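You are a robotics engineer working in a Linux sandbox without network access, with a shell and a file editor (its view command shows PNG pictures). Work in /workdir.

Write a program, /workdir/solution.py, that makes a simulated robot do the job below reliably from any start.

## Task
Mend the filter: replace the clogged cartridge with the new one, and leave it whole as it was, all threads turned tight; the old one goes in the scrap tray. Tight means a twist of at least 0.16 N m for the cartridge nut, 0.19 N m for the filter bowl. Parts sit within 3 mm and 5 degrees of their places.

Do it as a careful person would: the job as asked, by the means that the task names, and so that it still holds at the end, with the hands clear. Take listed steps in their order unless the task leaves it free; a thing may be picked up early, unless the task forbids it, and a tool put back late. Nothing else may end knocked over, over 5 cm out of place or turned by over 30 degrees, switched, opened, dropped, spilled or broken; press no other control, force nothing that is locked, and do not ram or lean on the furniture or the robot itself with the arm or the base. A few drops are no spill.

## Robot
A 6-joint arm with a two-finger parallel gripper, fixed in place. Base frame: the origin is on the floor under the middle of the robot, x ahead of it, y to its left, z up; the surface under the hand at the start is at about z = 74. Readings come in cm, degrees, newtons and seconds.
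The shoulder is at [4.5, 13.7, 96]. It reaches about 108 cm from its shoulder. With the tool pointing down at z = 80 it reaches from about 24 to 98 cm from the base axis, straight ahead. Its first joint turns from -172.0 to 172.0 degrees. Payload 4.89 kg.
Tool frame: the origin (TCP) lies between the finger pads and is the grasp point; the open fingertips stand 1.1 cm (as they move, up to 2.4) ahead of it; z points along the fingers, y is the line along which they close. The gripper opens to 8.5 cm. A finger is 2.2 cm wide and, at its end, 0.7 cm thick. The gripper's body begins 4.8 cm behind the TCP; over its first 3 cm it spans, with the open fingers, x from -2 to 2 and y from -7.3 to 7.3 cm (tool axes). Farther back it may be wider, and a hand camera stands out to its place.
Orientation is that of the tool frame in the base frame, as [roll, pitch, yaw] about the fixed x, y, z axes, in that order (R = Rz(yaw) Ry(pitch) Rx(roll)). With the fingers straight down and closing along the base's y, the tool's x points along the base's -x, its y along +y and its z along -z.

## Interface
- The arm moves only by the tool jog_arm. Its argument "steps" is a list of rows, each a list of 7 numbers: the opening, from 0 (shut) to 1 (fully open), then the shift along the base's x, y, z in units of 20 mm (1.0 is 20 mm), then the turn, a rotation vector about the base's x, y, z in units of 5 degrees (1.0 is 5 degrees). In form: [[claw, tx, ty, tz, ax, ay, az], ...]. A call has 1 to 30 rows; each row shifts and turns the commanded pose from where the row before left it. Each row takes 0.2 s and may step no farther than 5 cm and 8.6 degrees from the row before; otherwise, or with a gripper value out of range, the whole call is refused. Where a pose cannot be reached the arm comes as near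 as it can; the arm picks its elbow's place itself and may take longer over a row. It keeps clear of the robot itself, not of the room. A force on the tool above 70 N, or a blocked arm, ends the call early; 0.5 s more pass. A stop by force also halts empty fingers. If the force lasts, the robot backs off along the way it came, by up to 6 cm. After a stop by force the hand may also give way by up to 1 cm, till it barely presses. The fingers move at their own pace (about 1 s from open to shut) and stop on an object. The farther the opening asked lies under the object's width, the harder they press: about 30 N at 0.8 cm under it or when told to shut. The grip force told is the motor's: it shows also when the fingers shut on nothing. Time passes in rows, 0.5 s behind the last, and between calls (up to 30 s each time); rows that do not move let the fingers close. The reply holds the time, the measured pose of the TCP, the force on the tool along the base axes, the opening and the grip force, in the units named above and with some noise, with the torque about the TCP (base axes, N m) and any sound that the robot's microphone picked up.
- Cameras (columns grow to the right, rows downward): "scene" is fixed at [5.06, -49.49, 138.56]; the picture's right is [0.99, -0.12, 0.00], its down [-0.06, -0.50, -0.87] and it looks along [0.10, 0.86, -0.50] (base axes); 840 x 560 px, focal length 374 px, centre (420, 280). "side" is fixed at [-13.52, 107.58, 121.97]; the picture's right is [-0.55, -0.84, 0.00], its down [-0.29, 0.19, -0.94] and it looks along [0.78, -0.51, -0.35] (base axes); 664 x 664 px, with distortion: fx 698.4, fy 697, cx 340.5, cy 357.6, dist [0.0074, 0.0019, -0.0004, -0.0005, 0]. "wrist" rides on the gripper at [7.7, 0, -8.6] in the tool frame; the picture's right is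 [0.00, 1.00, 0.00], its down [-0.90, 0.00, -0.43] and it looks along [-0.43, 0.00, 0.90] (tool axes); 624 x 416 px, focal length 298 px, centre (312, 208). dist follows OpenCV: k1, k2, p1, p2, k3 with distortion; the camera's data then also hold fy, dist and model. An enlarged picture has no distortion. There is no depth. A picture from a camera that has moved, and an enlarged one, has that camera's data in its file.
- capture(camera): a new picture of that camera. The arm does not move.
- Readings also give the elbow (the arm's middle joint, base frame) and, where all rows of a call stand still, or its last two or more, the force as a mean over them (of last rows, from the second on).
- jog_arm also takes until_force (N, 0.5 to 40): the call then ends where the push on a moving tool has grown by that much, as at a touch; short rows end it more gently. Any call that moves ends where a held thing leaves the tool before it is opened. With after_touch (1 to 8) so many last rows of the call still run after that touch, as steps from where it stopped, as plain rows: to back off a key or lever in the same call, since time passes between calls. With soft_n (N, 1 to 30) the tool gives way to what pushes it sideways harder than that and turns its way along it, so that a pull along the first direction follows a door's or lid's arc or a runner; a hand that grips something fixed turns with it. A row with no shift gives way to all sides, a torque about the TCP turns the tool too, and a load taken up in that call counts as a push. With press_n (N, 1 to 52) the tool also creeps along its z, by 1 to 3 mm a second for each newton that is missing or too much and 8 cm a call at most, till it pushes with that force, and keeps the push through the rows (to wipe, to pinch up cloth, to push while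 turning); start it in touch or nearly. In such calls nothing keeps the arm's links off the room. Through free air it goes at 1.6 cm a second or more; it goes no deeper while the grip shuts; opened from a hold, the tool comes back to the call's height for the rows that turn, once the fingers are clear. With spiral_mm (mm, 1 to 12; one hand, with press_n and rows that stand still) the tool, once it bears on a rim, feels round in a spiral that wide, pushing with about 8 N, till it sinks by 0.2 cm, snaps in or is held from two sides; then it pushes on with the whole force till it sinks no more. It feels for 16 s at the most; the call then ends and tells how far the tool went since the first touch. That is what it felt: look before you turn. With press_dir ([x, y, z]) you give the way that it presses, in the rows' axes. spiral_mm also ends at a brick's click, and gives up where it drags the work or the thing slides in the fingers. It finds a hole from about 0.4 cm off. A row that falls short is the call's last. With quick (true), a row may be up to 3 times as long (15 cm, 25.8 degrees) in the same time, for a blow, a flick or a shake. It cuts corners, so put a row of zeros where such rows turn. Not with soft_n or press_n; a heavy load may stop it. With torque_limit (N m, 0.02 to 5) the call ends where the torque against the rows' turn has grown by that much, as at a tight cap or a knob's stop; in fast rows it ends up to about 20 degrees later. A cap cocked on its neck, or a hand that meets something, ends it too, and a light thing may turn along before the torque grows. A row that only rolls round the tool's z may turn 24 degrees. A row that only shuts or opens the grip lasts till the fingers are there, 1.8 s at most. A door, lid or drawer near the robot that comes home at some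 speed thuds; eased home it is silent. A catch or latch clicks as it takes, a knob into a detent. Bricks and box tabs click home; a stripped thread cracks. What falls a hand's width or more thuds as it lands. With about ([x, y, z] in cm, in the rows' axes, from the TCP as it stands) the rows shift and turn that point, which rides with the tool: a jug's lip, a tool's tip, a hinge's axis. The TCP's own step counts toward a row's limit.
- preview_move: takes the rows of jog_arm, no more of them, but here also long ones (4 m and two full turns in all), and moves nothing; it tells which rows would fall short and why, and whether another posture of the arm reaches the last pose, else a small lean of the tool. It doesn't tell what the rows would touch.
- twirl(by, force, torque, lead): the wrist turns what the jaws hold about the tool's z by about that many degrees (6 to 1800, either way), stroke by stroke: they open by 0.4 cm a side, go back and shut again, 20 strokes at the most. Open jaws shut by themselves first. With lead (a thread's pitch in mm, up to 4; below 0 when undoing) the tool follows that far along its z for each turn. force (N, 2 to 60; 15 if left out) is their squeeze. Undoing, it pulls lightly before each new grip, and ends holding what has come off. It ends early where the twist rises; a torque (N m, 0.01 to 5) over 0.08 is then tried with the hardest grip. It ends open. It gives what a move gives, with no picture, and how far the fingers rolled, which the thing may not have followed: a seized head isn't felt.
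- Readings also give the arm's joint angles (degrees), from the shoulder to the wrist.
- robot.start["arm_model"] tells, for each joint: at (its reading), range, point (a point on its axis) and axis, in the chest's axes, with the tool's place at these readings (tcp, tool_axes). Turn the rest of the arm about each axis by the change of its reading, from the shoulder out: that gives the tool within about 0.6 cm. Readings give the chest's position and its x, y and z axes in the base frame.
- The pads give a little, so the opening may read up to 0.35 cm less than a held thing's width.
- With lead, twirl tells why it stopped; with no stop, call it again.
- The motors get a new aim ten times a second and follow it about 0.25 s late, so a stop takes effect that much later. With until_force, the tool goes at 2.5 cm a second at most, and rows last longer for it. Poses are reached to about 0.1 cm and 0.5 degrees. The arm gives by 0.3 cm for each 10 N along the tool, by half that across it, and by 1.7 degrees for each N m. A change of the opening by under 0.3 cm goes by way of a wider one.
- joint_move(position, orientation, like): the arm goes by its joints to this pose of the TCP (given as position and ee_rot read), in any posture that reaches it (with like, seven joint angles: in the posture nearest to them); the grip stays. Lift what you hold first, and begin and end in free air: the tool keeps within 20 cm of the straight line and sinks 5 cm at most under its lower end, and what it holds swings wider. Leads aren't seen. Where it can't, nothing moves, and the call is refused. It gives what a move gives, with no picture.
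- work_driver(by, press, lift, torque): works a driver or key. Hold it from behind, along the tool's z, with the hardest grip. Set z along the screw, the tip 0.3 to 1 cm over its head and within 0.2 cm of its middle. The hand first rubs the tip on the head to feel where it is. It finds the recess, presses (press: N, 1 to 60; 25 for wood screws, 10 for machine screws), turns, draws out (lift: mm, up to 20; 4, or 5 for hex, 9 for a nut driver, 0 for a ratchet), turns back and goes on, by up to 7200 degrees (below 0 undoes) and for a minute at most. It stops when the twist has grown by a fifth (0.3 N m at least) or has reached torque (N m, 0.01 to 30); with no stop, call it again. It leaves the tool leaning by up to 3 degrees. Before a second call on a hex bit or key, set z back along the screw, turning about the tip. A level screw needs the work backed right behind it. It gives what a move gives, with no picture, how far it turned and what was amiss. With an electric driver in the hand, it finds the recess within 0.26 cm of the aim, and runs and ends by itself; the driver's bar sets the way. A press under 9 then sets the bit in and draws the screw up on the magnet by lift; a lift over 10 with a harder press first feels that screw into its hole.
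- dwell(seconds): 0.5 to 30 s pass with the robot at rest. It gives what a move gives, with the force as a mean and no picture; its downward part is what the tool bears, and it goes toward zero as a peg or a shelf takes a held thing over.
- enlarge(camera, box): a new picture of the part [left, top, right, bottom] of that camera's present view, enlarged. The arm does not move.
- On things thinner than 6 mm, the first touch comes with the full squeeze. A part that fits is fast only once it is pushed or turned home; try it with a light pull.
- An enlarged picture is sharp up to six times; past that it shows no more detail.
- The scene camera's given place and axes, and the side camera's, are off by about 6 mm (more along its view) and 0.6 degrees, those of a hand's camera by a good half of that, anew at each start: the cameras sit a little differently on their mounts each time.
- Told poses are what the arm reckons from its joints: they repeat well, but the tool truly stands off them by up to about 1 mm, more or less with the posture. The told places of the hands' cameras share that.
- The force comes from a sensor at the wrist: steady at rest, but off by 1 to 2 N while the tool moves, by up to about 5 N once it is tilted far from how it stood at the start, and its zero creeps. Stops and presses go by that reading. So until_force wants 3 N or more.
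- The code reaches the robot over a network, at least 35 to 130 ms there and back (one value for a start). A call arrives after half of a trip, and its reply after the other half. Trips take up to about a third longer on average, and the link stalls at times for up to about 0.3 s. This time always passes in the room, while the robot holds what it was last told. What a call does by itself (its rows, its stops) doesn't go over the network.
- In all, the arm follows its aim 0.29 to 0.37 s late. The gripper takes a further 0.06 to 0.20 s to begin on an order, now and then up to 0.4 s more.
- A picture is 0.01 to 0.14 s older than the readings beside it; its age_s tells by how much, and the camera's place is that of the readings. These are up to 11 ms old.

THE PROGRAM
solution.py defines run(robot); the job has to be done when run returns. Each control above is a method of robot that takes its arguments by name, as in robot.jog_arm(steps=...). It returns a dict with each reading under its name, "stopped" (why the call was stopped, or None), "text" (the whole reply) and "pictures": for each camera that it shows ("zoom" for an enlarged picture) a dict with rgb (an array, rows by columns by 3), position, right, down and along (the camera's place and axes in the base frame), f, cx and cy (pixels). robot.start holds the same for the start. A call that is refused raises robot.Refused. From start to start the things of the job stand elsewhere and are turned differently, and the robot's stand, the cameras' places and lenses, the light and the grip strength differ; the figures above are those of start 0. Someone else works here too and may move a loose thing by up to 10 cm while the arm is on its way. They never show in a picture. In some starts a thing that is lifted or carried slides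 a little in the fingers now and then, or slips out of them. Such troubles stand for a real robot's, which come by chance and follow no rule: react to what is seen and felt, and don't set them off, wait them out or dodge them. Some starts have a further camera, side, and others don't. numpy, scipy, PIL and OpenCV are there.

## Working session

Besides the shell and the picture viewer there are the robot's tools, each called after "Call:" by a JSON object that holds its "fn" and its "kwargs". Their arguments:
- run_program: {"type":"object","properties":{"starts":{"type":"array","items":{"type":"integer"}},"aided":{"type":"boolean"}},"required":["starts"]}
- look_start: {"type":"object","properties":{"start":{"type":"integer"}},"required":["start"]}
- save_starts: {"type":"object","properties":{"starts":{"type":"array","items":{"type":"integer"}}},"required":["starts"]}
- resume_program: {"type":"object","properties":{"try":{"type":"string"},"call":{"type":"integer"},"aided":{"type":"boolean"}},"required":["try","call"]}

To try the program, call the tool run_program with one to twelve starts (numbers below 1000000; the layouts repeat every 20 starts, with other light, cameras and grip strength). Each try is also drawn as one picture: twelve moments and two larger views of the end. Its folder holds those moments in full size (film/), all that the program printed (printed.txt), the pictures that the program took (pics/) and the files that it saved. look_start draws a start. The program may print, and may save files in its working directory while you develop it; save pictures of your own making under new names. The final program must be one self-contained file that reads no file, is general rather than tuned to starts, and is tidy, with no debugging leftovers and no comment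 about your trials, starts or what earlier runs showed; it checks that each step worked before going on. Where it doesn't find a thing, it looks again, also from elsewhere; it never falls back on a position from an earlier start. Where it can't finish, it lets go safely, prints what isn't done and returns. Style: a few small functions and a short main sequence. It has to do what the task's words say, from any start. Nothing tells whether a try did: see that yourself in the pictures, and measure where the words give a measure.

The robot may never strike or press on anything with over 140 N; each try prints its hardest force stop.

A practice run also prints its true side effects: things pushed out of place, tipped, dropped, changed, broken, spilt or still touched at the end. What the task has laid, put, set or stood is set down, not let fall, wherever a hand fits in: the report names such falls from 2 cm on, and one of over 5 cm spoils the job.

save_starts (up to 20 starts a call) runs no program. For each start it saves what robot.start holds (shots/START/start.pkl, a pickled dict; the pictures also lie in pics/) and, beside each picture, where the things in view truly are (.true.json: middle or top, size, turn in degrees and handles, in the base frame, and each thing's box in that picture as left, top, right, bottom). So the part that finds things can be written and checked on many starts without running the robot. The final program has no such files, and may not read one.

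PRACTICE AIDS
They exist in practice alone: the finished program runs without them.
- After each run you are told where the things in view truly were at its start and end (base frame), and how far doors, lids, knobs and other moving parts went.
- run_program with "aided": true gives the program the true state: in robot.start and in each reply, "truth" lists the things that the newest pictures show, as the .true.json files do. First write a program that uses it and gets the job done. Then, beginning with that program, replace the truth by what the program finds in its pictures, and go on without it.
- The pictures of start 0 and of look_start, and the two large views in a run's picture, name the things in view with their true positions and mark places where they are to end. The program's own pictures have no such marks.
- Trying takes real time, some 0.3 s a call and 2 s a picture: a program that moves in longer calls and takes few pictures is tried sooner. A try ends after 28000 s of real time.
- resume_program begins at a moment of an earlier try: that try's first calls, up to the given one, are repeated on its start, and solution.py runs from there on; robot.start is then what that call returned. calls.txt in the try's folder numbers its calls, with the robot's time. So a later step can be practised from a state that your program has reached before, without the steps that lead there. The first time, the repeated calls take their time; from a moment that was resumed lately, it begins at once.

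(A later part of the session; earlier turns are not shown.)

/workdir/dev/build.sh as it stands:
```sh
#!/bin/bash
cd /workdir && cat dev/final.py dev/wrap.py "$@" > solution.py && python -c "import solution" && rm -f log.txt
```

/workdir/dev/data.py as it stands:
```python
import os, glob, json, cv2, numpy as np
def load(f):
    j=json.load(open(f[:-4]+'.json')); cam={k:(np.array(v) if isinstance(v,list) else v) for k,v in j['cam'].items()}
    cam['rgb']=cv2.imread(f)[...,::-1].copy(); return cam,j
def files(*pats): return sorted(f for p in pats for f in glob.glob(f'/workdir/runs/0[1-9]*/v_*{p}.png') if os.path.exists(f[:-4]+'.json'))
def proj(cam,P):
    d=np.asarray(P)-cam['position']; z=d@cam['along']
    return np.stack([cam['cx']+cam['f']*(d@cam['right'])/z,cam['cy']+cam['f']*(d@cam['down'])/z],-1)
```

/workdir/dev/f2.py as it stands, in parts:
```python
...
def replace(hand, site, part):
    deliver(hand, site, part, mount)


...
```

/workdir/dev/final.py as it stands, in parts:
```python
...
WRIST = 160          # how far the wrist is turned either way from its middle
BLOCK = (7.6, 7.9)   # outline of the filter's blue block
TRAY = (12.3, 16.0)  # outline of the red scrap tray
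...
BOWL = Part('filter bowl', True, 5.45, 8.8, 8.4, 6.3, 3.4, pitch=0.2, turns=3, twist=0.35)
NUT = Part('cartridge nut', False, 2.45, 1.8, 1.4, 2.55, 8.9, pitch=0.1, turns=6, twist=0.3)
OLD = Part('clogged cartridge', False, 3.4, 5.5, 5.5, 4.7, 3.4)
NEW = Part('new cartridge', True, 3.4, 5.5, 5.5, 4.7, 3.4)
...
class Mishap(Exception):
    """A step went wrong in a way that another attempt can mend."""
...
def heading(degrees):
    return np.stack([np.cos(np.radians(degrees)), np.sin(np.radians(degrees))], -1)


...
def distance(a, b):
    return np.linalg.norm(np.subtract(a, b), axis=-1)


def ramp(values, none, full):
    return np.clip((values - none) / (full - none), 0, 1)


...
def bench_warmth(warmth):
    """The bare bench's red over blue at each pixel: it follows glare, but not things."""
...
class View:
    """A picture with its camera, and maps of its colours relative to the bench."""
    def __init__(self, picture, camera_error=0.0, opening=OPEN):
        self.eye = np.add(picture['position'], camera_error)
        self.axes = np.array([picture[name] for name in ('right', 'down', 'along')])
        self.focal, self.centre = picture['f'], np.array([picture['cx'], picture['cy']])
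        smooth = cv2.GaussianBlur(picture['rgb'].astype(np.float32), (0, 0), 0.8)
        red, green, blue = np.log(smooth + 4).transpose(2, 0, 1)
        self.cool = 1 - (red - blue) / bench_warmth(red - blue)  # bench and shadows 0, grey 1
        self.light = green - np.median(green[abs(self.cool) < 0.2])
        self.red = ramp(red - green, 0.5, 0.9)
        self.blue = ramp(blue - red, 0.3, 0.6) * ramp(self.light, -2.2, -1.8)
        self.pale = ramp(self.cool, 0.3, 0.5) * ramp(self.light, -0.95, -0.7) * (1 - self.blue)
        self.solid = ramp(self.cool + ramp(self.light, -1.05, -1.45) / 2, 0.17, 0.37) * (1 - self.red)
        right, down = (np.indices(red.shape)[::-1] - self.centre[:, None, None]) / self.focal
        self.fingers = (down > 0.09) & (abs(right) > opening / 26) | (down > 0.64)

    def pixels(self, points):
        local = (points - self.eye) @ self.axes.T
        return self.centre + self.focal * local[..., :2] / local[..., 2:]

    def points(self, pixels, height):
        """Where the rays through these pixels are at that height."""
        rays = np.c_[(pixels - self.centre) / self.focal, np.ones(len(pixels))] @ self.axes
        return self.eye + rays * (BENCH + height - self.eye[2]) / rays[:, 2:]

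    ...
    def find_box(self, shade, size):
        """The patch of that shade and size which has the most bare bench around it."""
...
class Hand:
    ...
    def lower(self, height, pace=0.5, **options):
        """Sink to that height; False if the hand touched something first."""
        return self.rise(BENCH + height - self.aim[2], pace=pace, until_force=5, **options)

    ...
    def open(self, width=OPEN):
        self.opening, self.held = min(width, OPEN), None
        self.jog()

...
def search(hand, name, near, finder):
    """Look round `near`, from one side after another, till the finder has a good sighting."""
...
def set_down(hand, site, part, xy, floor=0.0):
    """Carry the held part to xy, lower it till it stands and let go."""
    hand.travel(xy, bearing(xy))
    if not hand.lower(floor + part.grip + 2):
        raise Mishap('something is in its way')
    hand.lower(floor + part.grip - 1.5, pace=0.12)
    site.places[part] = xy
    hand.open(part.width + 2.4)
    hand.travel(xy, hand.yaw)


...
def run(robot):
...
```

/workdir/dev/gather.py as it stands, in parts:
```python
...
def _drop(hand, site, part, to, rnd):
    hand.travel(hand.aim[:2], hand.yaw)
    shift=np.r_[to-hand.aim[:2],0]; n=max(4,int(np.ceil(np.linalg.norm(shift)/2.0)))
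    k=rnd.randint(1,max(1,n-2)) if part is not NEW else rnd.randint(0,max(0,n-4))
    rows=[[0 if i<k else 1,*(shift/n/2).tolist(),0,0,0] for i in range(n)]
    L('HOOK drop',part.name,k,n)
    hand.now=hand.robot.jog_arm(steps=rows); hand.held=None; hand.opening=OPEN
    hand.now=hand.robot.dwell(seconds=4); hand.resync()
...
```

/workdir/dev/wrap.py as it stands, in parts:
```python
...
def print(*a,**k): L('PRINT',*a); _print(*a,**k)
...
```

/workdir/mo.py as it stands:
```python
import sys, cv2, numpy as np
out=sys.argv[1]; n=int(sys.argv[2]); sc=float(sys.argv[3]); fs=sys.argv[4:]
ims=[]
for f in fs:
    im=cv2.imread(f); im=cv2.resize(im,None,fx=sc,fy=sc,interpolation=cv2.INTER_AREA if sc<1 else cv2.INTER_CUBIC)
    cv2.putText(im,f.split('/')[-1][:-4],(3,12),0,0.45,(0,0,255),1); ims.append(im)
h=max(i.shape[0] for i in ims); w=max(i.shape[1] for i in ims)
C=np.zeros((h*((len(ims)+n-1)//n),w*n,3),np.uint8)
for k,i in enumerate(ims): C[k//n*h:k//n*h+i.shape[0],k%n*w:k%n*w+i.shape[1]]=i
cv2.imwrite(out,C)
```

View /workdir/m.png

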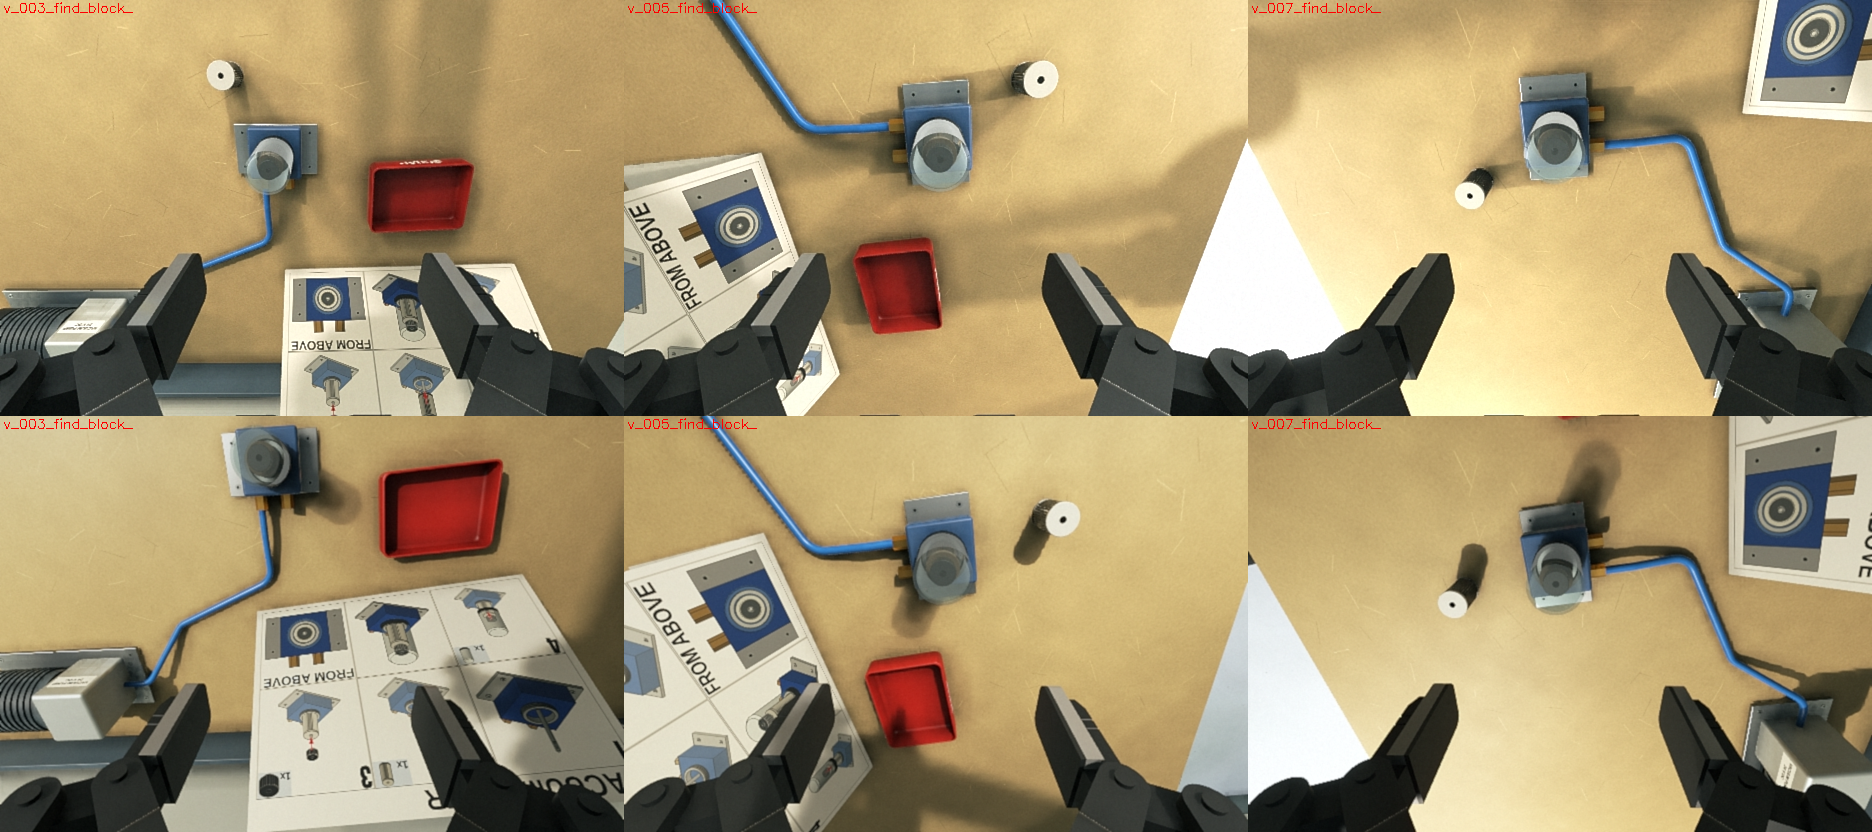

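```bash
cd /workdir/dev && cat > t2.py <<'E'
from data import *
from final import *
import sys
rows=[];R=[]
for f in sorted(glob.glob('/workdir/runs/02*/v_00[357]_find_block_.png')):
    cam,j=load(f); v=View(cam,0,j['w']); s=v.find_box(v.blue,BLOCK)
    log=open(os.path.dirname(f)+'/log.txt').read()
    import re
    m=re.search(r'feel_axis (\[.*?\])',log); t=np.array(eval(m.group(1))) if m else np.array(j['truth']['filter bowl']['centre'][:2])
    mask = cv2.morphologyEx(np.uint8(v.blue > 0.5), cv2.MORPH_CLOSE, np.ones((3, 3)))
    o=[]
    for outline in cv2.findContours(mask, cv2.RETR_EXTERNAL, cv2.CHAIN_APPROX_NONE)[0]:
        xy, sides, _ = cv2.minAreaRect(np.float32(v.points(outline[:, 0], 1.8)[:, :2]))
        if distance(xy,t)<4 and max(sides)>2: o.append((np.round(xy-t,1).tolist(),np.round(sorted(sides),1).tolist()))
    print(f[14:32],round(s.fit,2),o)
    px=v.pixels(np.r_[t,76]).astype(int)
    if s.fit<0.5 or len(rows)<4:
        im=np.hstack([cv2.getRectSubPix(np.ascontiguousarray(i),(130,130),tuple(map(float,px))) for i in (cam['rgb'][...,::-1],np.uint8(np.dstack([v.blue*255,v.blue*255,v.solid*150])))])
        rows.append(cv2.resize(im,None,fx=2,fy=2))
while len(rows)%3: rows.append(rows[0]*0)
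cv2.imwrite('../m.png',np.vstack([np.hstack(rows[i:i+3]) for i in range(0,len(rows),3)]))
E
python t2.py
```

```text
020_start13/v_003_ 0.94 [([0.7, 0.4], [7.4, 7.7])]
020_start13/v_005_ 0.92 [([-0.1, 0.4], [7.6, 7.8])]
020_start13/v_007_ 0.94 [([0.5, -0.4], [7.6, 7.8])]
020_start20/v_003_ 0.95 [([1.0, 0.2], [7.6, 7.7])]
020_start20/v_005_ 0.84 [([0.3, 0.4], [6.4, 7.8])]
020_start20/v_007_ 0.97 [([0.4, -0.9], [7.6, 7.7])]
020_start21/v_003_ 0.97 [([-0.3, 0.2], [7.3, 7.6])]
020_start21/v_005_ 0.97 [([-0.3, -0.1], [7.8, 7.9])]
020_start21/v_007_ 0.97 [([0.3, 0.2], [7.5, 7.7])]
020_start23/v_003_ 0.92 [([0.0, 0.1], [7.7, 7.7])]
020_start23/v_005_ 0.94 [([-0.2, 0.0], [7.9, 8.0])]
020_start23/v_007_ 0.92 [([0.3, 0.1], [7.7, 7.9])]
020_start24/v_003_ 0.96 [([0.1, -0.2], [7.8, 7.9])]
020_start24/v_005_ 0.94 [([0.2, 0.1], [8.0, 8.1])]
020_start24/v_007_ 0.96 [([-0.1, 0.1], [7.8, 7.9])]
020_start25/v_003_ 0.69 [([-0.1, -0.7], [7.4, 7.6])]
020_start25/v_005_ 0.88 [([0.5, -0.1], [7.8, 7.8])]
020_start25/v_007_ 0.88 [([-0.5, 0.3], [7.5, 7.7])]
020_start26/v_003_ 0.89 [([0.3, 0.1], [7.4, 7.6])]
020_start26/v_005_ 0.97 [([0.0, 0.5], [7.6, 7.7])]
020_start26/v_007_ 0.97 [([0.1, -0.1], [7.5, 7.6])]
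020_start27/v_003_ 0.97 [([-0.3, -0.5], [7.6, 7.8])]
020_start27/v_005_ 0.97 [([0.3, -0.1], [7.9, 8.0])]
020_start27/v_007_ 0.92 [([-0.3, 0.3], [7.6, 7.9])]
020_start28/v_003_ 0.88 [([-0.1, -0.3], [7.2, 7.4])]
020_start28/v_005_ 0.97 [([0.2, 0.0], [7.5, 7.7])]
020_start28/v_007_ 0.97 [([-0.2, 0.2], [7.4, 7.6])]
020_start29/v_003_ 0.97 [([0.2, 0.7], [7.5, 7.6])]
020_start29/v_005_ 0.97 [([-0.5, 0.2], [7.6, 7.6])]
020_start29/v_007_ 0.97 [([0.6, -0.1], [7.5, 7.6])]
020_start30/v_003_ 0.85 [([-0.2, 0.6], [7.3, 7.6])]
020_start30/v_005_ 0.97 [([-0.5, 0.1], [7.5, 7.6])]
020_start30/v_007_ 0.97 [([0.5, 0.2], [7.4, 7.6])]
020_start31/v_003_ 0.95 [([0.5, 0.3], [7.4, 7.6])]
020_start31/v_005_ 0.94 [([-0.1, 0.5], [7.5, 7.6])]
020_start31/v_007_ 0.97 [([0.4, -0.3], [7.4, 7.5])]
021_start100/v_003 0.96 [([0.5, 0.0], [7.2, 7.5])]
021_start100/v_005 0 [([1.1, -0.7], [5.1, 7.6])]
021_start100/v_007 0.9 [([-0.8, 0.7], [5.9, 7.5])]
021_start101/v_003 0.97 [([0.1, 0.4], [7.6, 7.7])]
021_start101/v_005 0.97 [([-0.4, 0.1], [7.7, 7.8])]
021_start101/v_007 0.97 [([0.6, 0.0], [7.6, 7.6])]
021_start102/v_003 0.91 [([-0.2, 0.7], [7.9, 8.7])]
021_start102/v_005 0.94 [([-0.4, 0.2], [8.0, 8.1])]
021_start102/v_007 0.94 [([0.4, 0.0], [7.8, 7.9])]
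021_start103/v_003 0.83 [([0.9, -0.1], [7.7, 7.9])]
021_start103/v_005 0.93 [([-0.1, 0.7], [7.9, 8.1])]
021_start103/v_007 0.91 [([0.2, -0.7], [7.8, 7.9])]
021_start104/v_003 0.97 [([0.1, -0.2], [7.2, 7.3])]
021_start104/v_005 0.97 [([0.1, -0.0], [7.5, 7.5])]
021_start104/v_007 0 [([-0.8, 0.9], [5.0, 7.4])]
021_start105/v_003 0.64 [([0.3, -0.4], [7.6, 7.7])]
021_start105/v_005 0.73 [([0.0, -0.6], [7.8, 8.1])]
021_start105/v_007 0.83 [([0.3, 0.3], [7.8, 8.0])]
021_start106/v_003 0.96 [([0.2, -0.1], [7.4, 7.4])]
021_start106/v_005 0.97 [([-0.1, 0.2], [7.7, 7.7])]
021_start106/v_007 0.96 [([0.1, -0.2], [7.4, 7.5])]
021_start107/v_003 0.97 [([0.6, 0.0], [7.5, 7.7])]
021_start107/v_005 0.96 [([0.1, 0.6], [7.7, 7.8])]
021_start107/v_007 0.97 [([0.1, -0.4], [7.6, 7.7])]
021_start108/v_003 0.88 [([0.1, -0.3], [7.7, 7.8])]
021_start108/v_005 0.97 [([0.2, 0.2], [7.9, 7.9])]
021_start108/v_007 0.97 [([-0.0, -0.1], [7.6, 7.7])]
021_start109/v_003 0.94 [([0.2, -0.5], [7.7, 7.8])]
021_start109/v_005 0.95 [([0.2, 0.1], [8.0, 8.0])]
021_start109/v_007 0.94 [([-0.2, -0.2], [7.7, 7.9])]
021_start110/v_003 0.86 [([0.2, 0.7], [7.1, 7.6])]
021_start110/v_005 0.94 [([-0.4, 0.5], [7.5, 7.6])]
021_start110/v_007 0.33 [([0.0, 0.4], [5.4, 7.6])]
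021_start111/v_003 0.89 [([0.3, 0.2], [7.2, 7.4])]
021_start111/v_005 0.87 [([0.3, -0.3], [6.1, 7.7])]
021_start111/v_007 0.9 [([-0.3, 0.6], [5.6, 7.5])]
```

View /workdir/m.png

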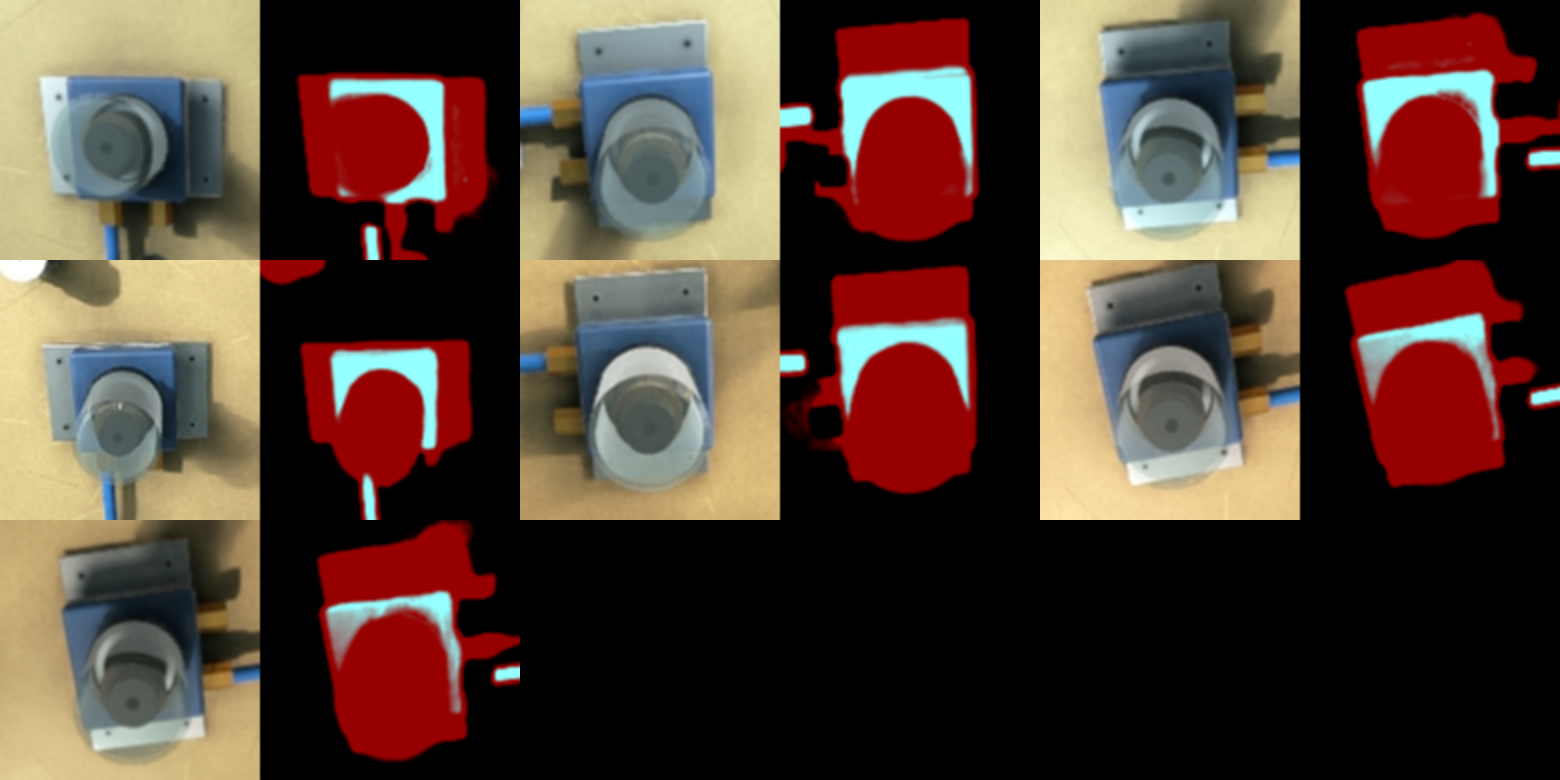

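```bash
cd /workdir/dev && cat > t3.py <<'E'
from data import *
from final import *
import re
for f in sorted(glob.glob('/workdir/runs/02*/v_00[57]_find_block_.png')):
    cam,j=load(f); v=View(cam,0,j['w'])
    log=open(os.path.dirname(f)+'/log.txt').read()
    m=re.search(r'feel_axis (\[.*?\])',log); t=np.array(eval(m.group(1))) if m else np.array(j['truth']['filter bowl']['centre'][:2])
    smooth = cv2.GaussianBlur(cam['rgb'].astype(np.float32), (0, 0), 0.8)
    r,g,b=np.log(smooth+4).transpose(2,0,1); bw=bench_warmth(r-b)
    px=v.pixels(np.r_[t,76]).astype(int); sl=np.s_[px[1]-45:px[1]+45,px[0]-40:px[0]+40]
    x=(b-r)[sl]; w=np.median(bw[sl]); lit=v.light[sl]
    print(f[14:32],'bench %.2f'%w,'blue pct',np.percentile(x,[50,60,70,80,90,97]).round(2), 'grey fingers %.2f'%np.median((b-r)[330:380,60:140]))
E
python t3.py
```

```text
020_start13/v_005_ bench 0.35 blue pct [0.17 0.19 0.24 0.52 0.76 0.82] grey fingers 0.13
020_start13/v_007_ bench 0.31 blue pct [0.18 0.23 0.29 0.46 0.7  0.81] grey fingers 0.12
020_start20/v_005_ bench 0.42 blue pct [0.12 0.14 0.19 0.5  0.72 0.78] grey fingers -0.03
020_start20/v_007_ bench 0.40 blue pct [0.13 0.19 0.24 0.45 0.65 0.77] grey fingers 0.00
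020_start21/v_005_ bench 0.48 blue pct [0.06 0.07 0.12 0.46 0.66 0.72] grey fingers -0.03
020_start21/v_007_ bench 0.45 blue pct [0.07 0.11 0.18 0.35 0.61 0.74] grey fingers 0.03
020_start23/v_005_ bench 0.36 blue pct [0.17 0.19 0.23 0.58 0.79 0.85] grey fingers 0.11
020_start23/v_007_ bench 0.33 blue pct [0.2  0.24 0.31 0.5  0.73 0.83] grey fingers 0.19
020_start24/v_005_ bench 0.30 blue pct [0.27 0.28 0.32 0.65 0.86 0.92] grey fingers 0.22
020_start24/v_007_ bench 0.27 blue pct [0.27 0.31 0.39 0.59 0.81 0.96] grey fingers 0.31
020_start25/v_005_ bench 0.51 blue pct [0.02 0.03 0.08 0.47 0.64 0.69] grey fingers -0.05
020_start25/v_007_ bench 0.46 blue pct [0.03 0.06 0.14 0.36 0.56 0.67] grey fingers -0.00
020_start26/v_005_ bench 0.41 blue pct [0.1  0.11 0.14 0.47 0.69 0.76] grey fingers 0.05
020_start26/v_007_ bench 0.38 blue pct [0.1  0.14 0.22 0.38 0.63 0.76] grey fingers 0.13
020_start27/v_005_ bench 0.42 blue pct [0.14 0.16 0.21 0.56 0.75 0.8 ] grey fingers 0.07
020_start27/v_007_ bench 0.39 blue pct [0.15 0.18 0.26 0.45 0.7  0.81] grey fingers 0.14
020_start28/v_005_ bench 0.50 blue pct [0.03 0.05 0.08 0.42 0.62 0.67] grey fingers -0.07
020_start28/v_007_ bench 0.47 blue pct [0.04 0.07 0.15 0.33 0.56 0.66] grey fingers -0.03
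020_start29/v_005_ bench 0.43 blue pct [0.09 0.11 0.16 0.46 0.69 0.74] grey fingers 0.03
020_start29/v_007_ bench 0.40 blue pct [0.1  0.15 0.21 0.38 0.63 0.77] grey fingers 0.06
020_start30/v_005_ bench 0.49 blue pct [0.04 0.05 0.1  0.41 0.63 0.69] grey fingers -0.01
020_start30/v_007_ bench 0.45 blue pct [0.05 0.09 0.16 0.32 0.56 0.68] grey fingers 0.06
020_start31/v_005_ bench 0.41 blue pct [0.13 0.15 0.18 0.47 0.72 0.79] grey fingers 0.09
020_start31/v_007_ bench 0.38 blue pct [0.15 0.19 0.25 0.39 0.67 0.81] grey fingers 0.16
021_start100/v_005 bench 0.55 blue pct [0.04 0.06 0.1  0.31 0.61 0.66] grey fingers -0.01
021_start100/v_007 bench 0.54 blue pct [0.04 0.06 0.1  0.29 0.6  0.66] grey fingers 0.02
021_start101/v_005 bench 0.39 blue pct [0.16 0.17 0.21 0.53 0.76 0.82] grey fingers 0.11
021_start101/v_007 bench 0.37 blue pct [0.18 0.21 0.27 0.47 0.72 0.83] grey fingers 0.21
021_start102/v_005 bench 0.26 blue pct [0.29 0.31 0.35 0.7  0.9  0.96] grey fingers 0.25
021_start102/v_007 bench 0.22 blue pct [0.3  0.34 0.42 0.63 0.84 0.98] grey fingers 0.31
021_start103/v_005 bench 0.35 blue pct [0.21 0.23 0.25 0.56 0.79 0.85] grey fingers 0.11
021_start103/v_007 bench 0.34 blue pct [0.22 0.26 0.3  0.55 0.8  0.85] grey fingers 0.19
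021_start104/v_005 bench 0.54 blue pct [-0.03 -0.01  0.02  0.34  0.56  0.61] grey fingers -0.09
021_start104/v_007 bench 0.50 blue pct [-0.02  0.03  0.09  0.25  0.51  0.62] grey fingers -0.04
021_start105/v_005 bench 0.39 blue pct [-0.07 -0.01  0.11  0.19  0.5   0.79] grey fingers 0.28
021_start105/v_007 bench 0.39 blue pct [0.17 0.19 0.23 0.59 0.79 0.85] grey fingers 0.12
021_start106/v_005 bench 0.50 blue pct [0.02 0.04 0.08 0.42 0.62 0.67] grey fingers -0.06
021_start106/v_007 bench 0.47 blue pct [0.04 0.09 0.15 0.31 0.55 0.66] grey fingers -0.00
021_start107/v_005 bench 0.45 blue pct [0.07 0.09 0.13 0.47 0.67 0.73] grey fingers -0.00
021_start107/v_007 bench 0.43 blue pct [0.09 0.14 0.19 0.4  0.61 0.74] grey fingers 0.04
021_start108/v_005 bench 0.38 blue pct [0.17 0.19 0.22 0.54 0.76 0.83] grey fingers 0.11
021_start108/v_007 bench 0.35 blue pct [0.19 0.23 0.3  0.45 0.69 0.79] grey fingers 0.20
021_start109/v_005 bench 0.40 blue pct [0.22 0.23 0.26 0.57 0.81 0.88] grey fingers 0.15
021_start109/v_007 bench 0.38 blue pct [0.23 0.25 0.29 0.54 0.82 0.88] grey fingers 0.25
021_start110/v_005 bench 0.54 blue pct [-0.    0.02  0.08  0.39  0.6   0.65] grey fingers -0.05
021_start110/v_007 bench 0.50 blue pct [0.01 0.06 0.13 0.26 0.5  0.66] grey fingers 0.01
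021_start111/v_005 bench 0.53 blue pct [0.01 0.03 0.08 0.38 0.59 0.65] grey fingers -0.08
021_start111/v_007 bench 0.49 blue pct [0.02 0.07 0.13 0.28 0.54 0.68] grey fingers -0.03
```

```bash
cd /workdir && grep -h "HOOK" runs/021_*/log.txt | cut -c1-170 | sed "s/'name': //; s/'foot_top_z.*//" | grep -v "HOOK drop" ; python - <<'E'
import glob,subprocess
fs=[]
for r in sorted(glob.glob('runs/021_*')):
    fs+=sorted(glob.glob(r+'/v_*_hover_cloggedc.png'))[1:2]
for r in sorted(glob.glob('runs/021_*')):
    fs+=sorted(glob.glob(r+'/v_*_far_cloggedc.png'))[1:2]
print(len(fs)); subprocess.run(['python','mo.py','m.png','4','0.75']+fs[:16])
E
```

```text
HOOK truth {'cartridge nut', 'centre': [-61.0, 138.7, 1.3], 'size': [2.5, 2.5, 1.8], 'yaw': 161.0, 'tilt': 90, 
HOOK truth {'clogged cartridge', 'centre': [54.5, 63.4, 76.1], 'size': [3.4, 3.4, 5.5], 'yaw': -132.0, 'tilt': 90, 
HOOK truth {'new cartridge', 'centre': [85.7, 41.0, 75.7], 'size': [3.4, 3.4, 5.5], 'yaw': -36.0, 'tilt': 90, 
HOOK truth {'filter bowl', 'centre': [62.4, 32.4, 76.8], 'size': [5.6, 5.5, 8.8], 'yaw': -22.0, 'tilt': 90, 
HOOK truth {'cartridge nut', 'centre': [30.6, 10.3, 0.9], 'size': [2.5, 2.5, 1.8], 'yaw': 124.0, 'tilt': 180, 
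HOOK truth {'clogged cartridge', 'centre': [73.2, 63.9, 75.7], 'size': [3.4, 3.4, 5.5], 'yaw': -149.0, 'tilt': 90, 
HOOK truth {'new cartridge', 'centre': [61.8, 10.0, 75.7], 'size': [3.4, 3.4, 5.5], 'yaw': 157.0, 'tilt': 90, 
HOOK truth {'filter bowl', 'centre': [59.9, 39.3, 78.4], 'size': [5.6, 5.5, 8.8], 'yaw': 4.0, 'tilt': 0, 
HOOK truth {'cartridge nut', 'centre': [62.3, 58.4, 74.9], 'size': [2.5, 2.5, 1.8], 'yaw': -43.0, 'tilt': 180, 
HOOK truth {'clogged cartridge', 'centre': [50.4, 68.2, 77.1], 'size': [3.4, 3.4, 5.5], 'yaw': 148.0, 'tilt': 180, 
HOOK truth {'new cartridge', 'centre': [73.6, 26.6, 75.7], 'size': [3.4, 3.4, 5.5], 'yaw': 158.0, 'tilt': 90, 
HOOK truth {'filter bowl', 'centre': [56.5, 42.4, 76.8], 'size': [5.6, 5.5, 8.8], 'yaw': 111.0, 'tilt': 90, 
HOOK truth {'cartridge nut', 'centre': [59.1, 19.7, 74.9], 'size': [2.5, 2.5, 1.8], 'yaw': 40.0, 'tilt': 0, 
HOOK truth {'clogged cartridge', 'centre': [68.9, 57.2, 77.1], 'size': [3.4, 3.4, 5.5], 'yaw': -53.0, 'tilt': 0, 
HOOK truth {'new cartridge', 'centre': [69.5, 34.8, 76.7], 'size': [3.4, 3.4, 5.5], 'yaw': 38.0, 'tilt': 0, 
HOOK it is not where it was
HOOK truth {'filter bowl', 'centre': [42.5, 24.3, 76.7], 'size': [5.6, 5.5, 8.8], 'yaw': 96.0, 'tilt': 90, 
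HOOK truth {'cartridge nut', 'centre': [54.9, 55.6, 74.9], 'size': [2.5, 2.5, 1.8], 'yaw': 67.0, 'tilt': 0, 
HOOK truth {'clogged cartridge', 'centre': [60.6, 66.2, 77.1], 'size': [3.4, 3.4, 5.5], 'yaw': -78.0, 'tilt': 0, 
HOOK truth {'new cartridge', 'centre': [73.8, 28.7, 76.7], 'size': [3.4, 3.4, 5.5], 'yaw': 178.0, 'tilt': 180, 
HOOK truth {'filter bowl', 'centre': [62.0, 42.8, 76.8], 'size': [5.6, 5.5, 8.8], 'yaw': -53.0, 'tilt': 90, 
HOOK truth {'cartridge nut', 'centre': [41.1, 40.1, 74.9], 'size': [2.5, 2.5, 1.8], 'yaw': 177.0, 'tilt': 180, 
HOOK truth {'clogged cartridge', 'centre': [54.9, 58.4, 77.1], 'size': [3.4, 3.4, 5.5], 'yaw': -54.0, 'tilt': 0, 
HOOK truth {'new cartridge', 'centre': [71.9, 33.9, 76.7], 'size': [3.4, 3.4, 5.5], 'yaw': 82.0, 'tilt': 0, 
HOOK truth {'filter bowl', 'centre': [53.8, 25.9, 76.8], 'size': [5.6, 5.5, 8.8], 'yaw': -8.0, 'tilt': 90, 
HOOK truth {'cartridge nut', 'centre': [52.8, 39.9, 75.3], 'size': [2.5, 2.5, 1.8], 'yaw': 98.0, 'tilt': 90, 
HOOK truth {'clogged cartridge', 'centre': [51.1, 60.0, 77.5], 'size': [3.4, 3.4, 5.5], 'yaw': 111.0, 'tilt': 130, 
HOOK truth {'new cartridge', 'centre': [42.2, 32.1, 75.7], 'size': [3.4, 3.4, 5.5], 'yaw': 44.0, 'tilt': 90, 
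HOOK truth {'filter bowl', 'centre': [49.5, 32.0, 76.8], 'size': [5.6, 5.5, 8.8], 'yaw': 138.0, 'tilt': 90, 
HOOK truth {'cartridge nut', 'centre': [63.6, 23.8, 74.9], 'size': [2.5, 2.5, 1.8], 'yaw': 31.0, 'tilt': 180, 
HOOK truth {'clogged cartridge', 'centre': [48.9, 61.8, 77.1], 'size': [3.4, 3.4, 5.5], 'yaw': -50.0, 'tilt': 0, 
HOOK truth {'new cartridge', 'centre': [54.3, 40.5, 76.7], 'size': [3.4, 3.4, 5.5], 'yaw': 32.0, 'tilt': 0, 
HOOK truth {'filter bowl', 'centre': [47.8, 39.0, 76.8], 'size': [5.6, 5.5, 8.8], 'yaw': 24.0, 'tilt': 90, 
HOOK truth {'cartridge nut', 'centre': [59.2, 56.9, 74.9], 'size': [2.5, 2.5, 1.8], 'yaw': 62.0, 'tilt': 180, 
HOOK truth {'clogged cartridge', 'centre': [52.8, 71.8, 76.0], 'size': [3.4, 3.4, 5.5], 'yaw': -120.0, 'tilt': 90, 
HOOK truth {'new cartridge', 'centre': [52.5, 40.0, 75.7], 'size': [3.4, 3.4, 5.5], 'yaw': -46.0, 'tilt': 90, 
HOOK truth {'filter bowl', 'centre': [64.3, 12.5, 2.8], 'size': [5.6, 5.5, 8.8], 'yaw': -175.0, 'tilt': 90, 
16
```

View /workdir/m.png

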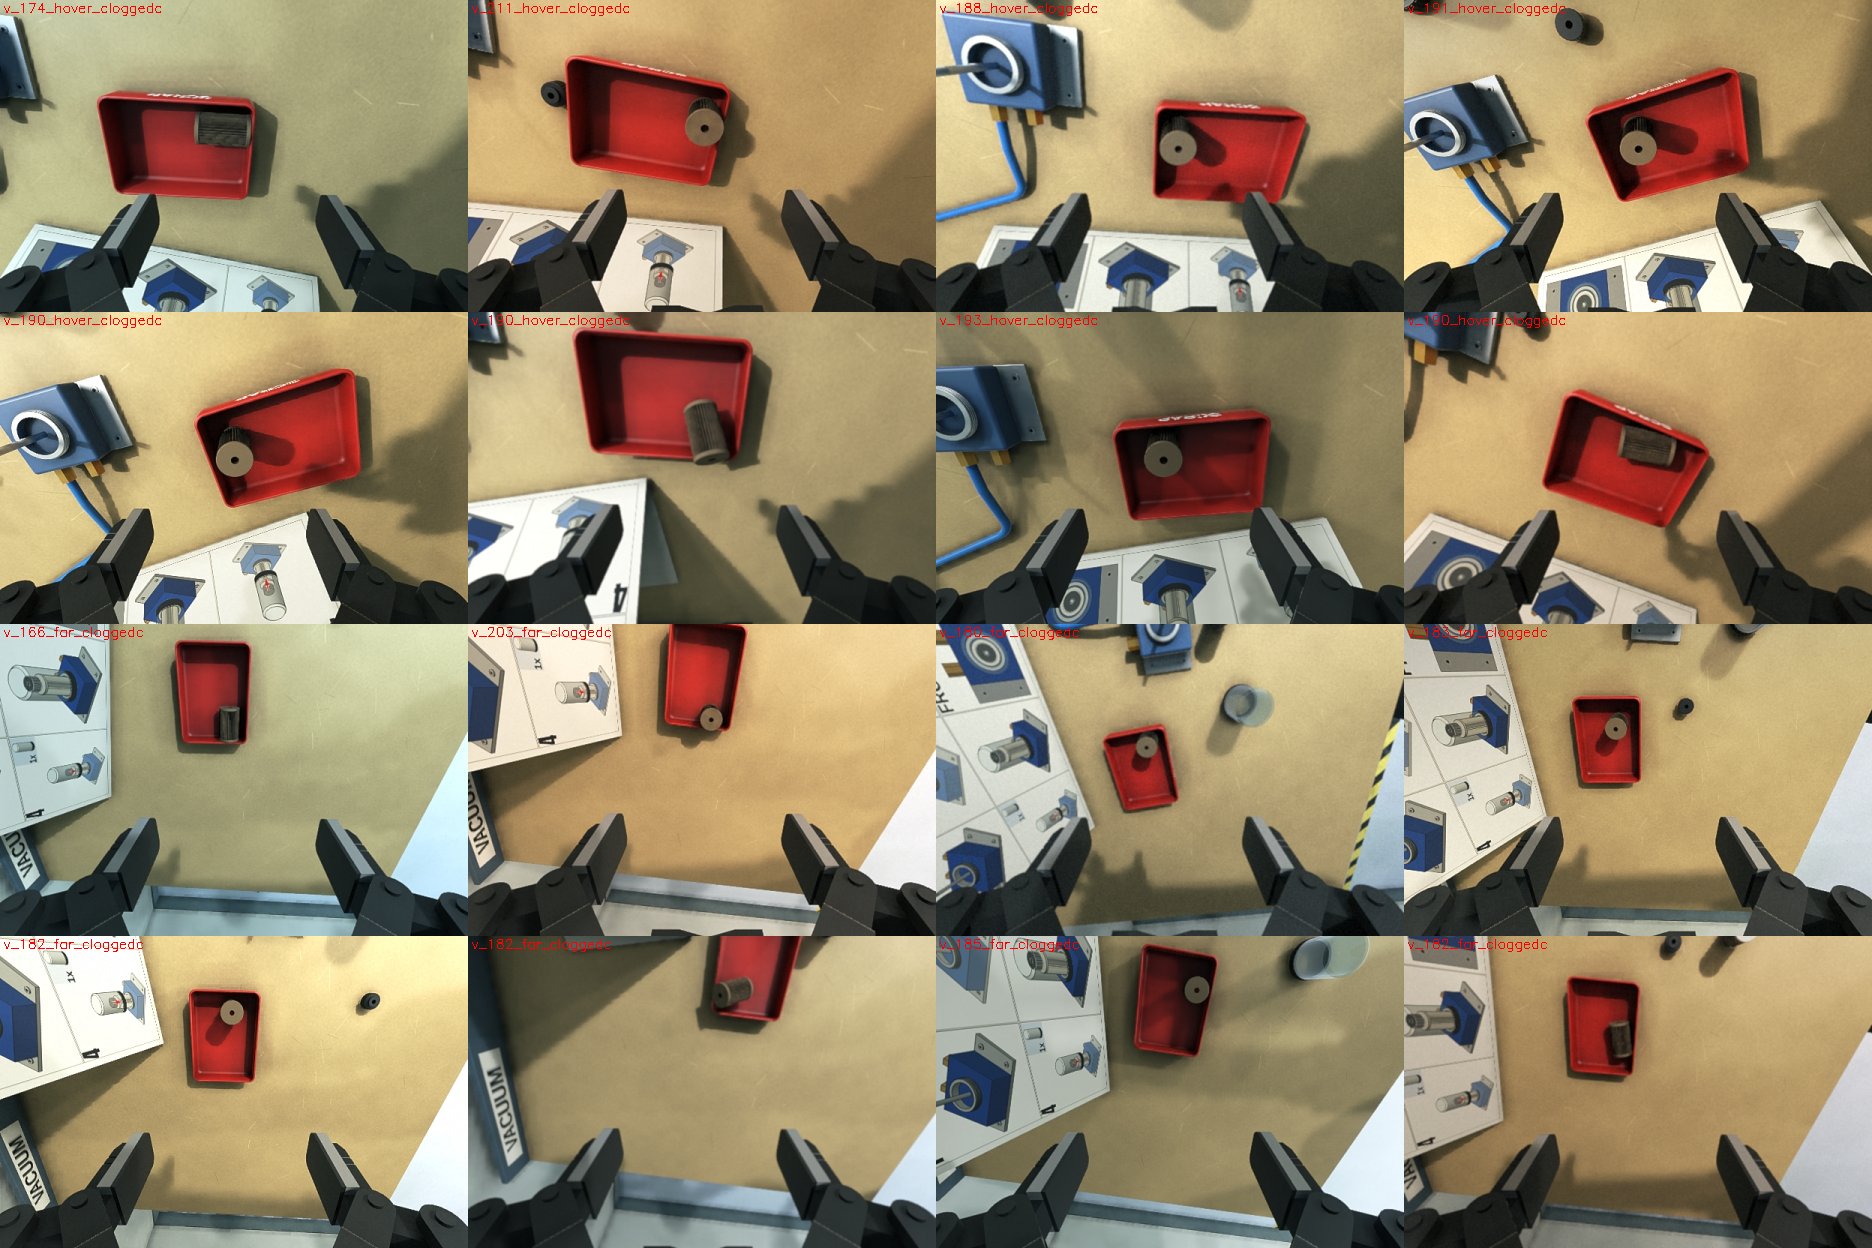

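```bash
cd /workdir/dev && cat > t4.py <<'E'
from data import *
from final import *
P={'cnut':NUT,'cloggedc':OLD,'newc':NEW,'filterbowl':BOWL}
rows=[]
for f in sorted(glob.glob('/workdir/runs/021*/v_*_hover_*.png'))[::2]:
    part=P[f[:-4].split('_')[-1]]; cam,j=load(f); t=j['truth'][part.name]
    if abs(t['tilt']-90)>10: continue
    v=View(cam,0,j['w']); c=np.array(t['centre']); px=v.pixels(c)
    im=np.ascontiguousarray(cam['rgb'][...,::-1])
    cv2.line(im,tuple(px.astype(int).tolist()),tuple(v.pixels(c+np.r_[heading(t['yaw'])*5,0]).astype(int).tolist()),(0,0,255),1)
    rows.append(cv2.getRectSubPix(im,(220,220),tuple(map(float,px))))
while len(rows)%8: rows.append(rows[0]*0)
cv2.imwrite('../m.png',np.vstack([np.hstack(rows[i:i+8]) for i in range(0,len(rows),8)]))
E
python t4.py
```

```text
(no output)
```

View /workdir/m.png

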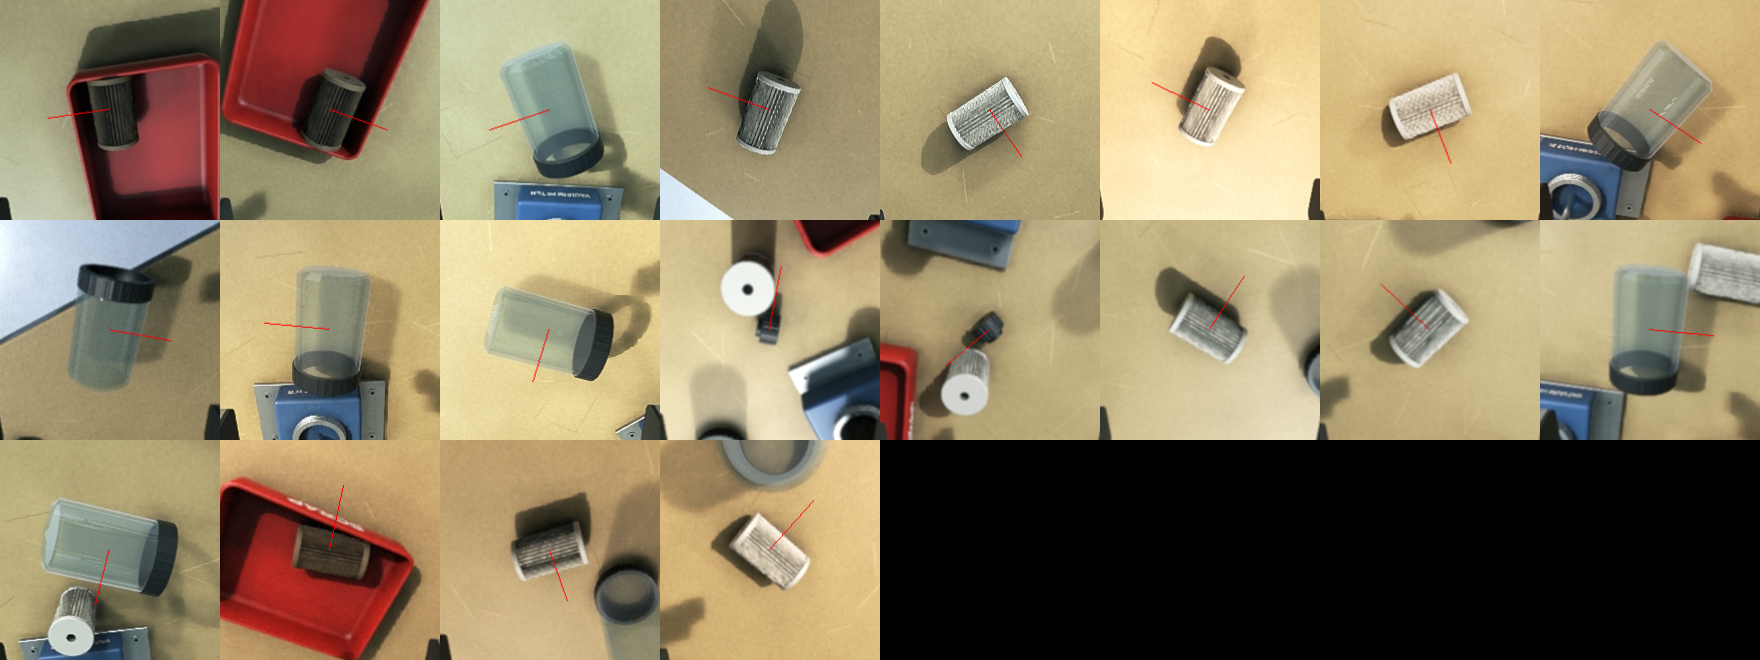

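```bash
cd /workdir && python - <<'E'
s=open('dev/final.py').read()
s=s.replace("""        self.cool = 1 - (red - blue) / bench_warmth(red - blue)  # bench and shadows 0, grey 1
""","""        warmth = bench_warmth(red - blue)
        self.cool = 1 - (red - blue) / warmth  # bench and shadows 0, grey 1
""")
s=s.replace("self.blue = ramp(blue - red, 0.3, 0.6) *","self.blue = ramp(blue - red + warmth, 0.65, 0.95) *")
s=s.replace("BLOCK = (7.6, 7.9)   # outline of the filter's blue block","BLOCK = (6.5, 7.9)   # outline of the filter's blue block, as the bowl lets it be seen")
s=s.replace("""    if not hand.lower(floor + part.grip + 2):
        raise Mishap('something is in its way')
    hand.lower(floor + part.grip - 1.5, pace=0.12)
""","""    if hand.lower(floor + part.grip + 2):
        hand.lower(floor + part.grip - 1.5, pace=0.12)
""")
open('dev/final.py','w').write(s)
s=open('dev/gather.py').read()
s=s.replace("k=rnd.randint(1,max(1,n-2)) if","k=rnd.randint(1,3) if part is OLD else rnd.randint(1,max(1,n-2)) if")
open('dev/gather.py','w').write(s)
E
cd dev; python t2.py | awk '{print $1,$2,$3,$4,$5,$6,$7,$8,$9,$10}' | sort -k5,5 | head -12;  python t2.py | sort -k2,2n | head -5; cd ..; dev/build.sh dev/gather.py
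```

```text
021_start100/v_005 0.79 [([0.9, -0.5], [6.2, 7.9])]    
020_start13/v_003_ 0.94 [([0.7, 0.5], [7.3, 7.7])]    
020_start29/v_003_ 0.97 [([0.1, 0.7], [7.4, 7.7])]    
020_start21/v_003_ 0.97 [([-0.3, 0.2], [7.5, 7.7])]    
020_start26/v_007_ 0.97 [([0.1, -0.1], [7.5, 7.6])]    
020_start28/v_003_ 0.88 [([-0.1, -0.3], [7.5, 7.7])]    
020_start30/v_003_ 0.86 [([-0.1, 0.6], [7.5, 7.6])]    
020_start30/v_007_ 0.97 [([0.5, 0.2], [7.5, 7.7])]    
020_start31/v_007_ 0.97 [([0.4, -0.3], [7.5, 7.6])]    
021_start110/v_003 0.86 [([0.2, 0.6], [7.5, 7.7])]    
020_start13/v_005_ 0.92 [([-0.1, 0.4], [7.6, 7.8])]    
020_start13/v_007_ 0.94 [([0.6, -0.4], [7.6, 7.7])]    
021_start105/v_003 0.65 [([0.3, -0.4], [7.6, 7.8])]
020_start25/v_003_ 0.69 [([-0.1, -0.7], [7.7, 7.8])]
021_start105/v_005 0.72 [([-0.1, -0.6], [7.9, 8.2])]
021_start100/v_005 0.79 [([0.9, -0.5], [6.2, 7.9])]
021_start103/v_003 0.83 [([1.0, -0.0], [7.9, 7.9])]
```

```bash
cd /workdir && sed -i 's/^BLOCK = (6.5, 7.9)/BLOCK = (6.9, 7.9)/' dev/final.py && dev/build.sh dev/gather.py
```

```text
(no output)
```

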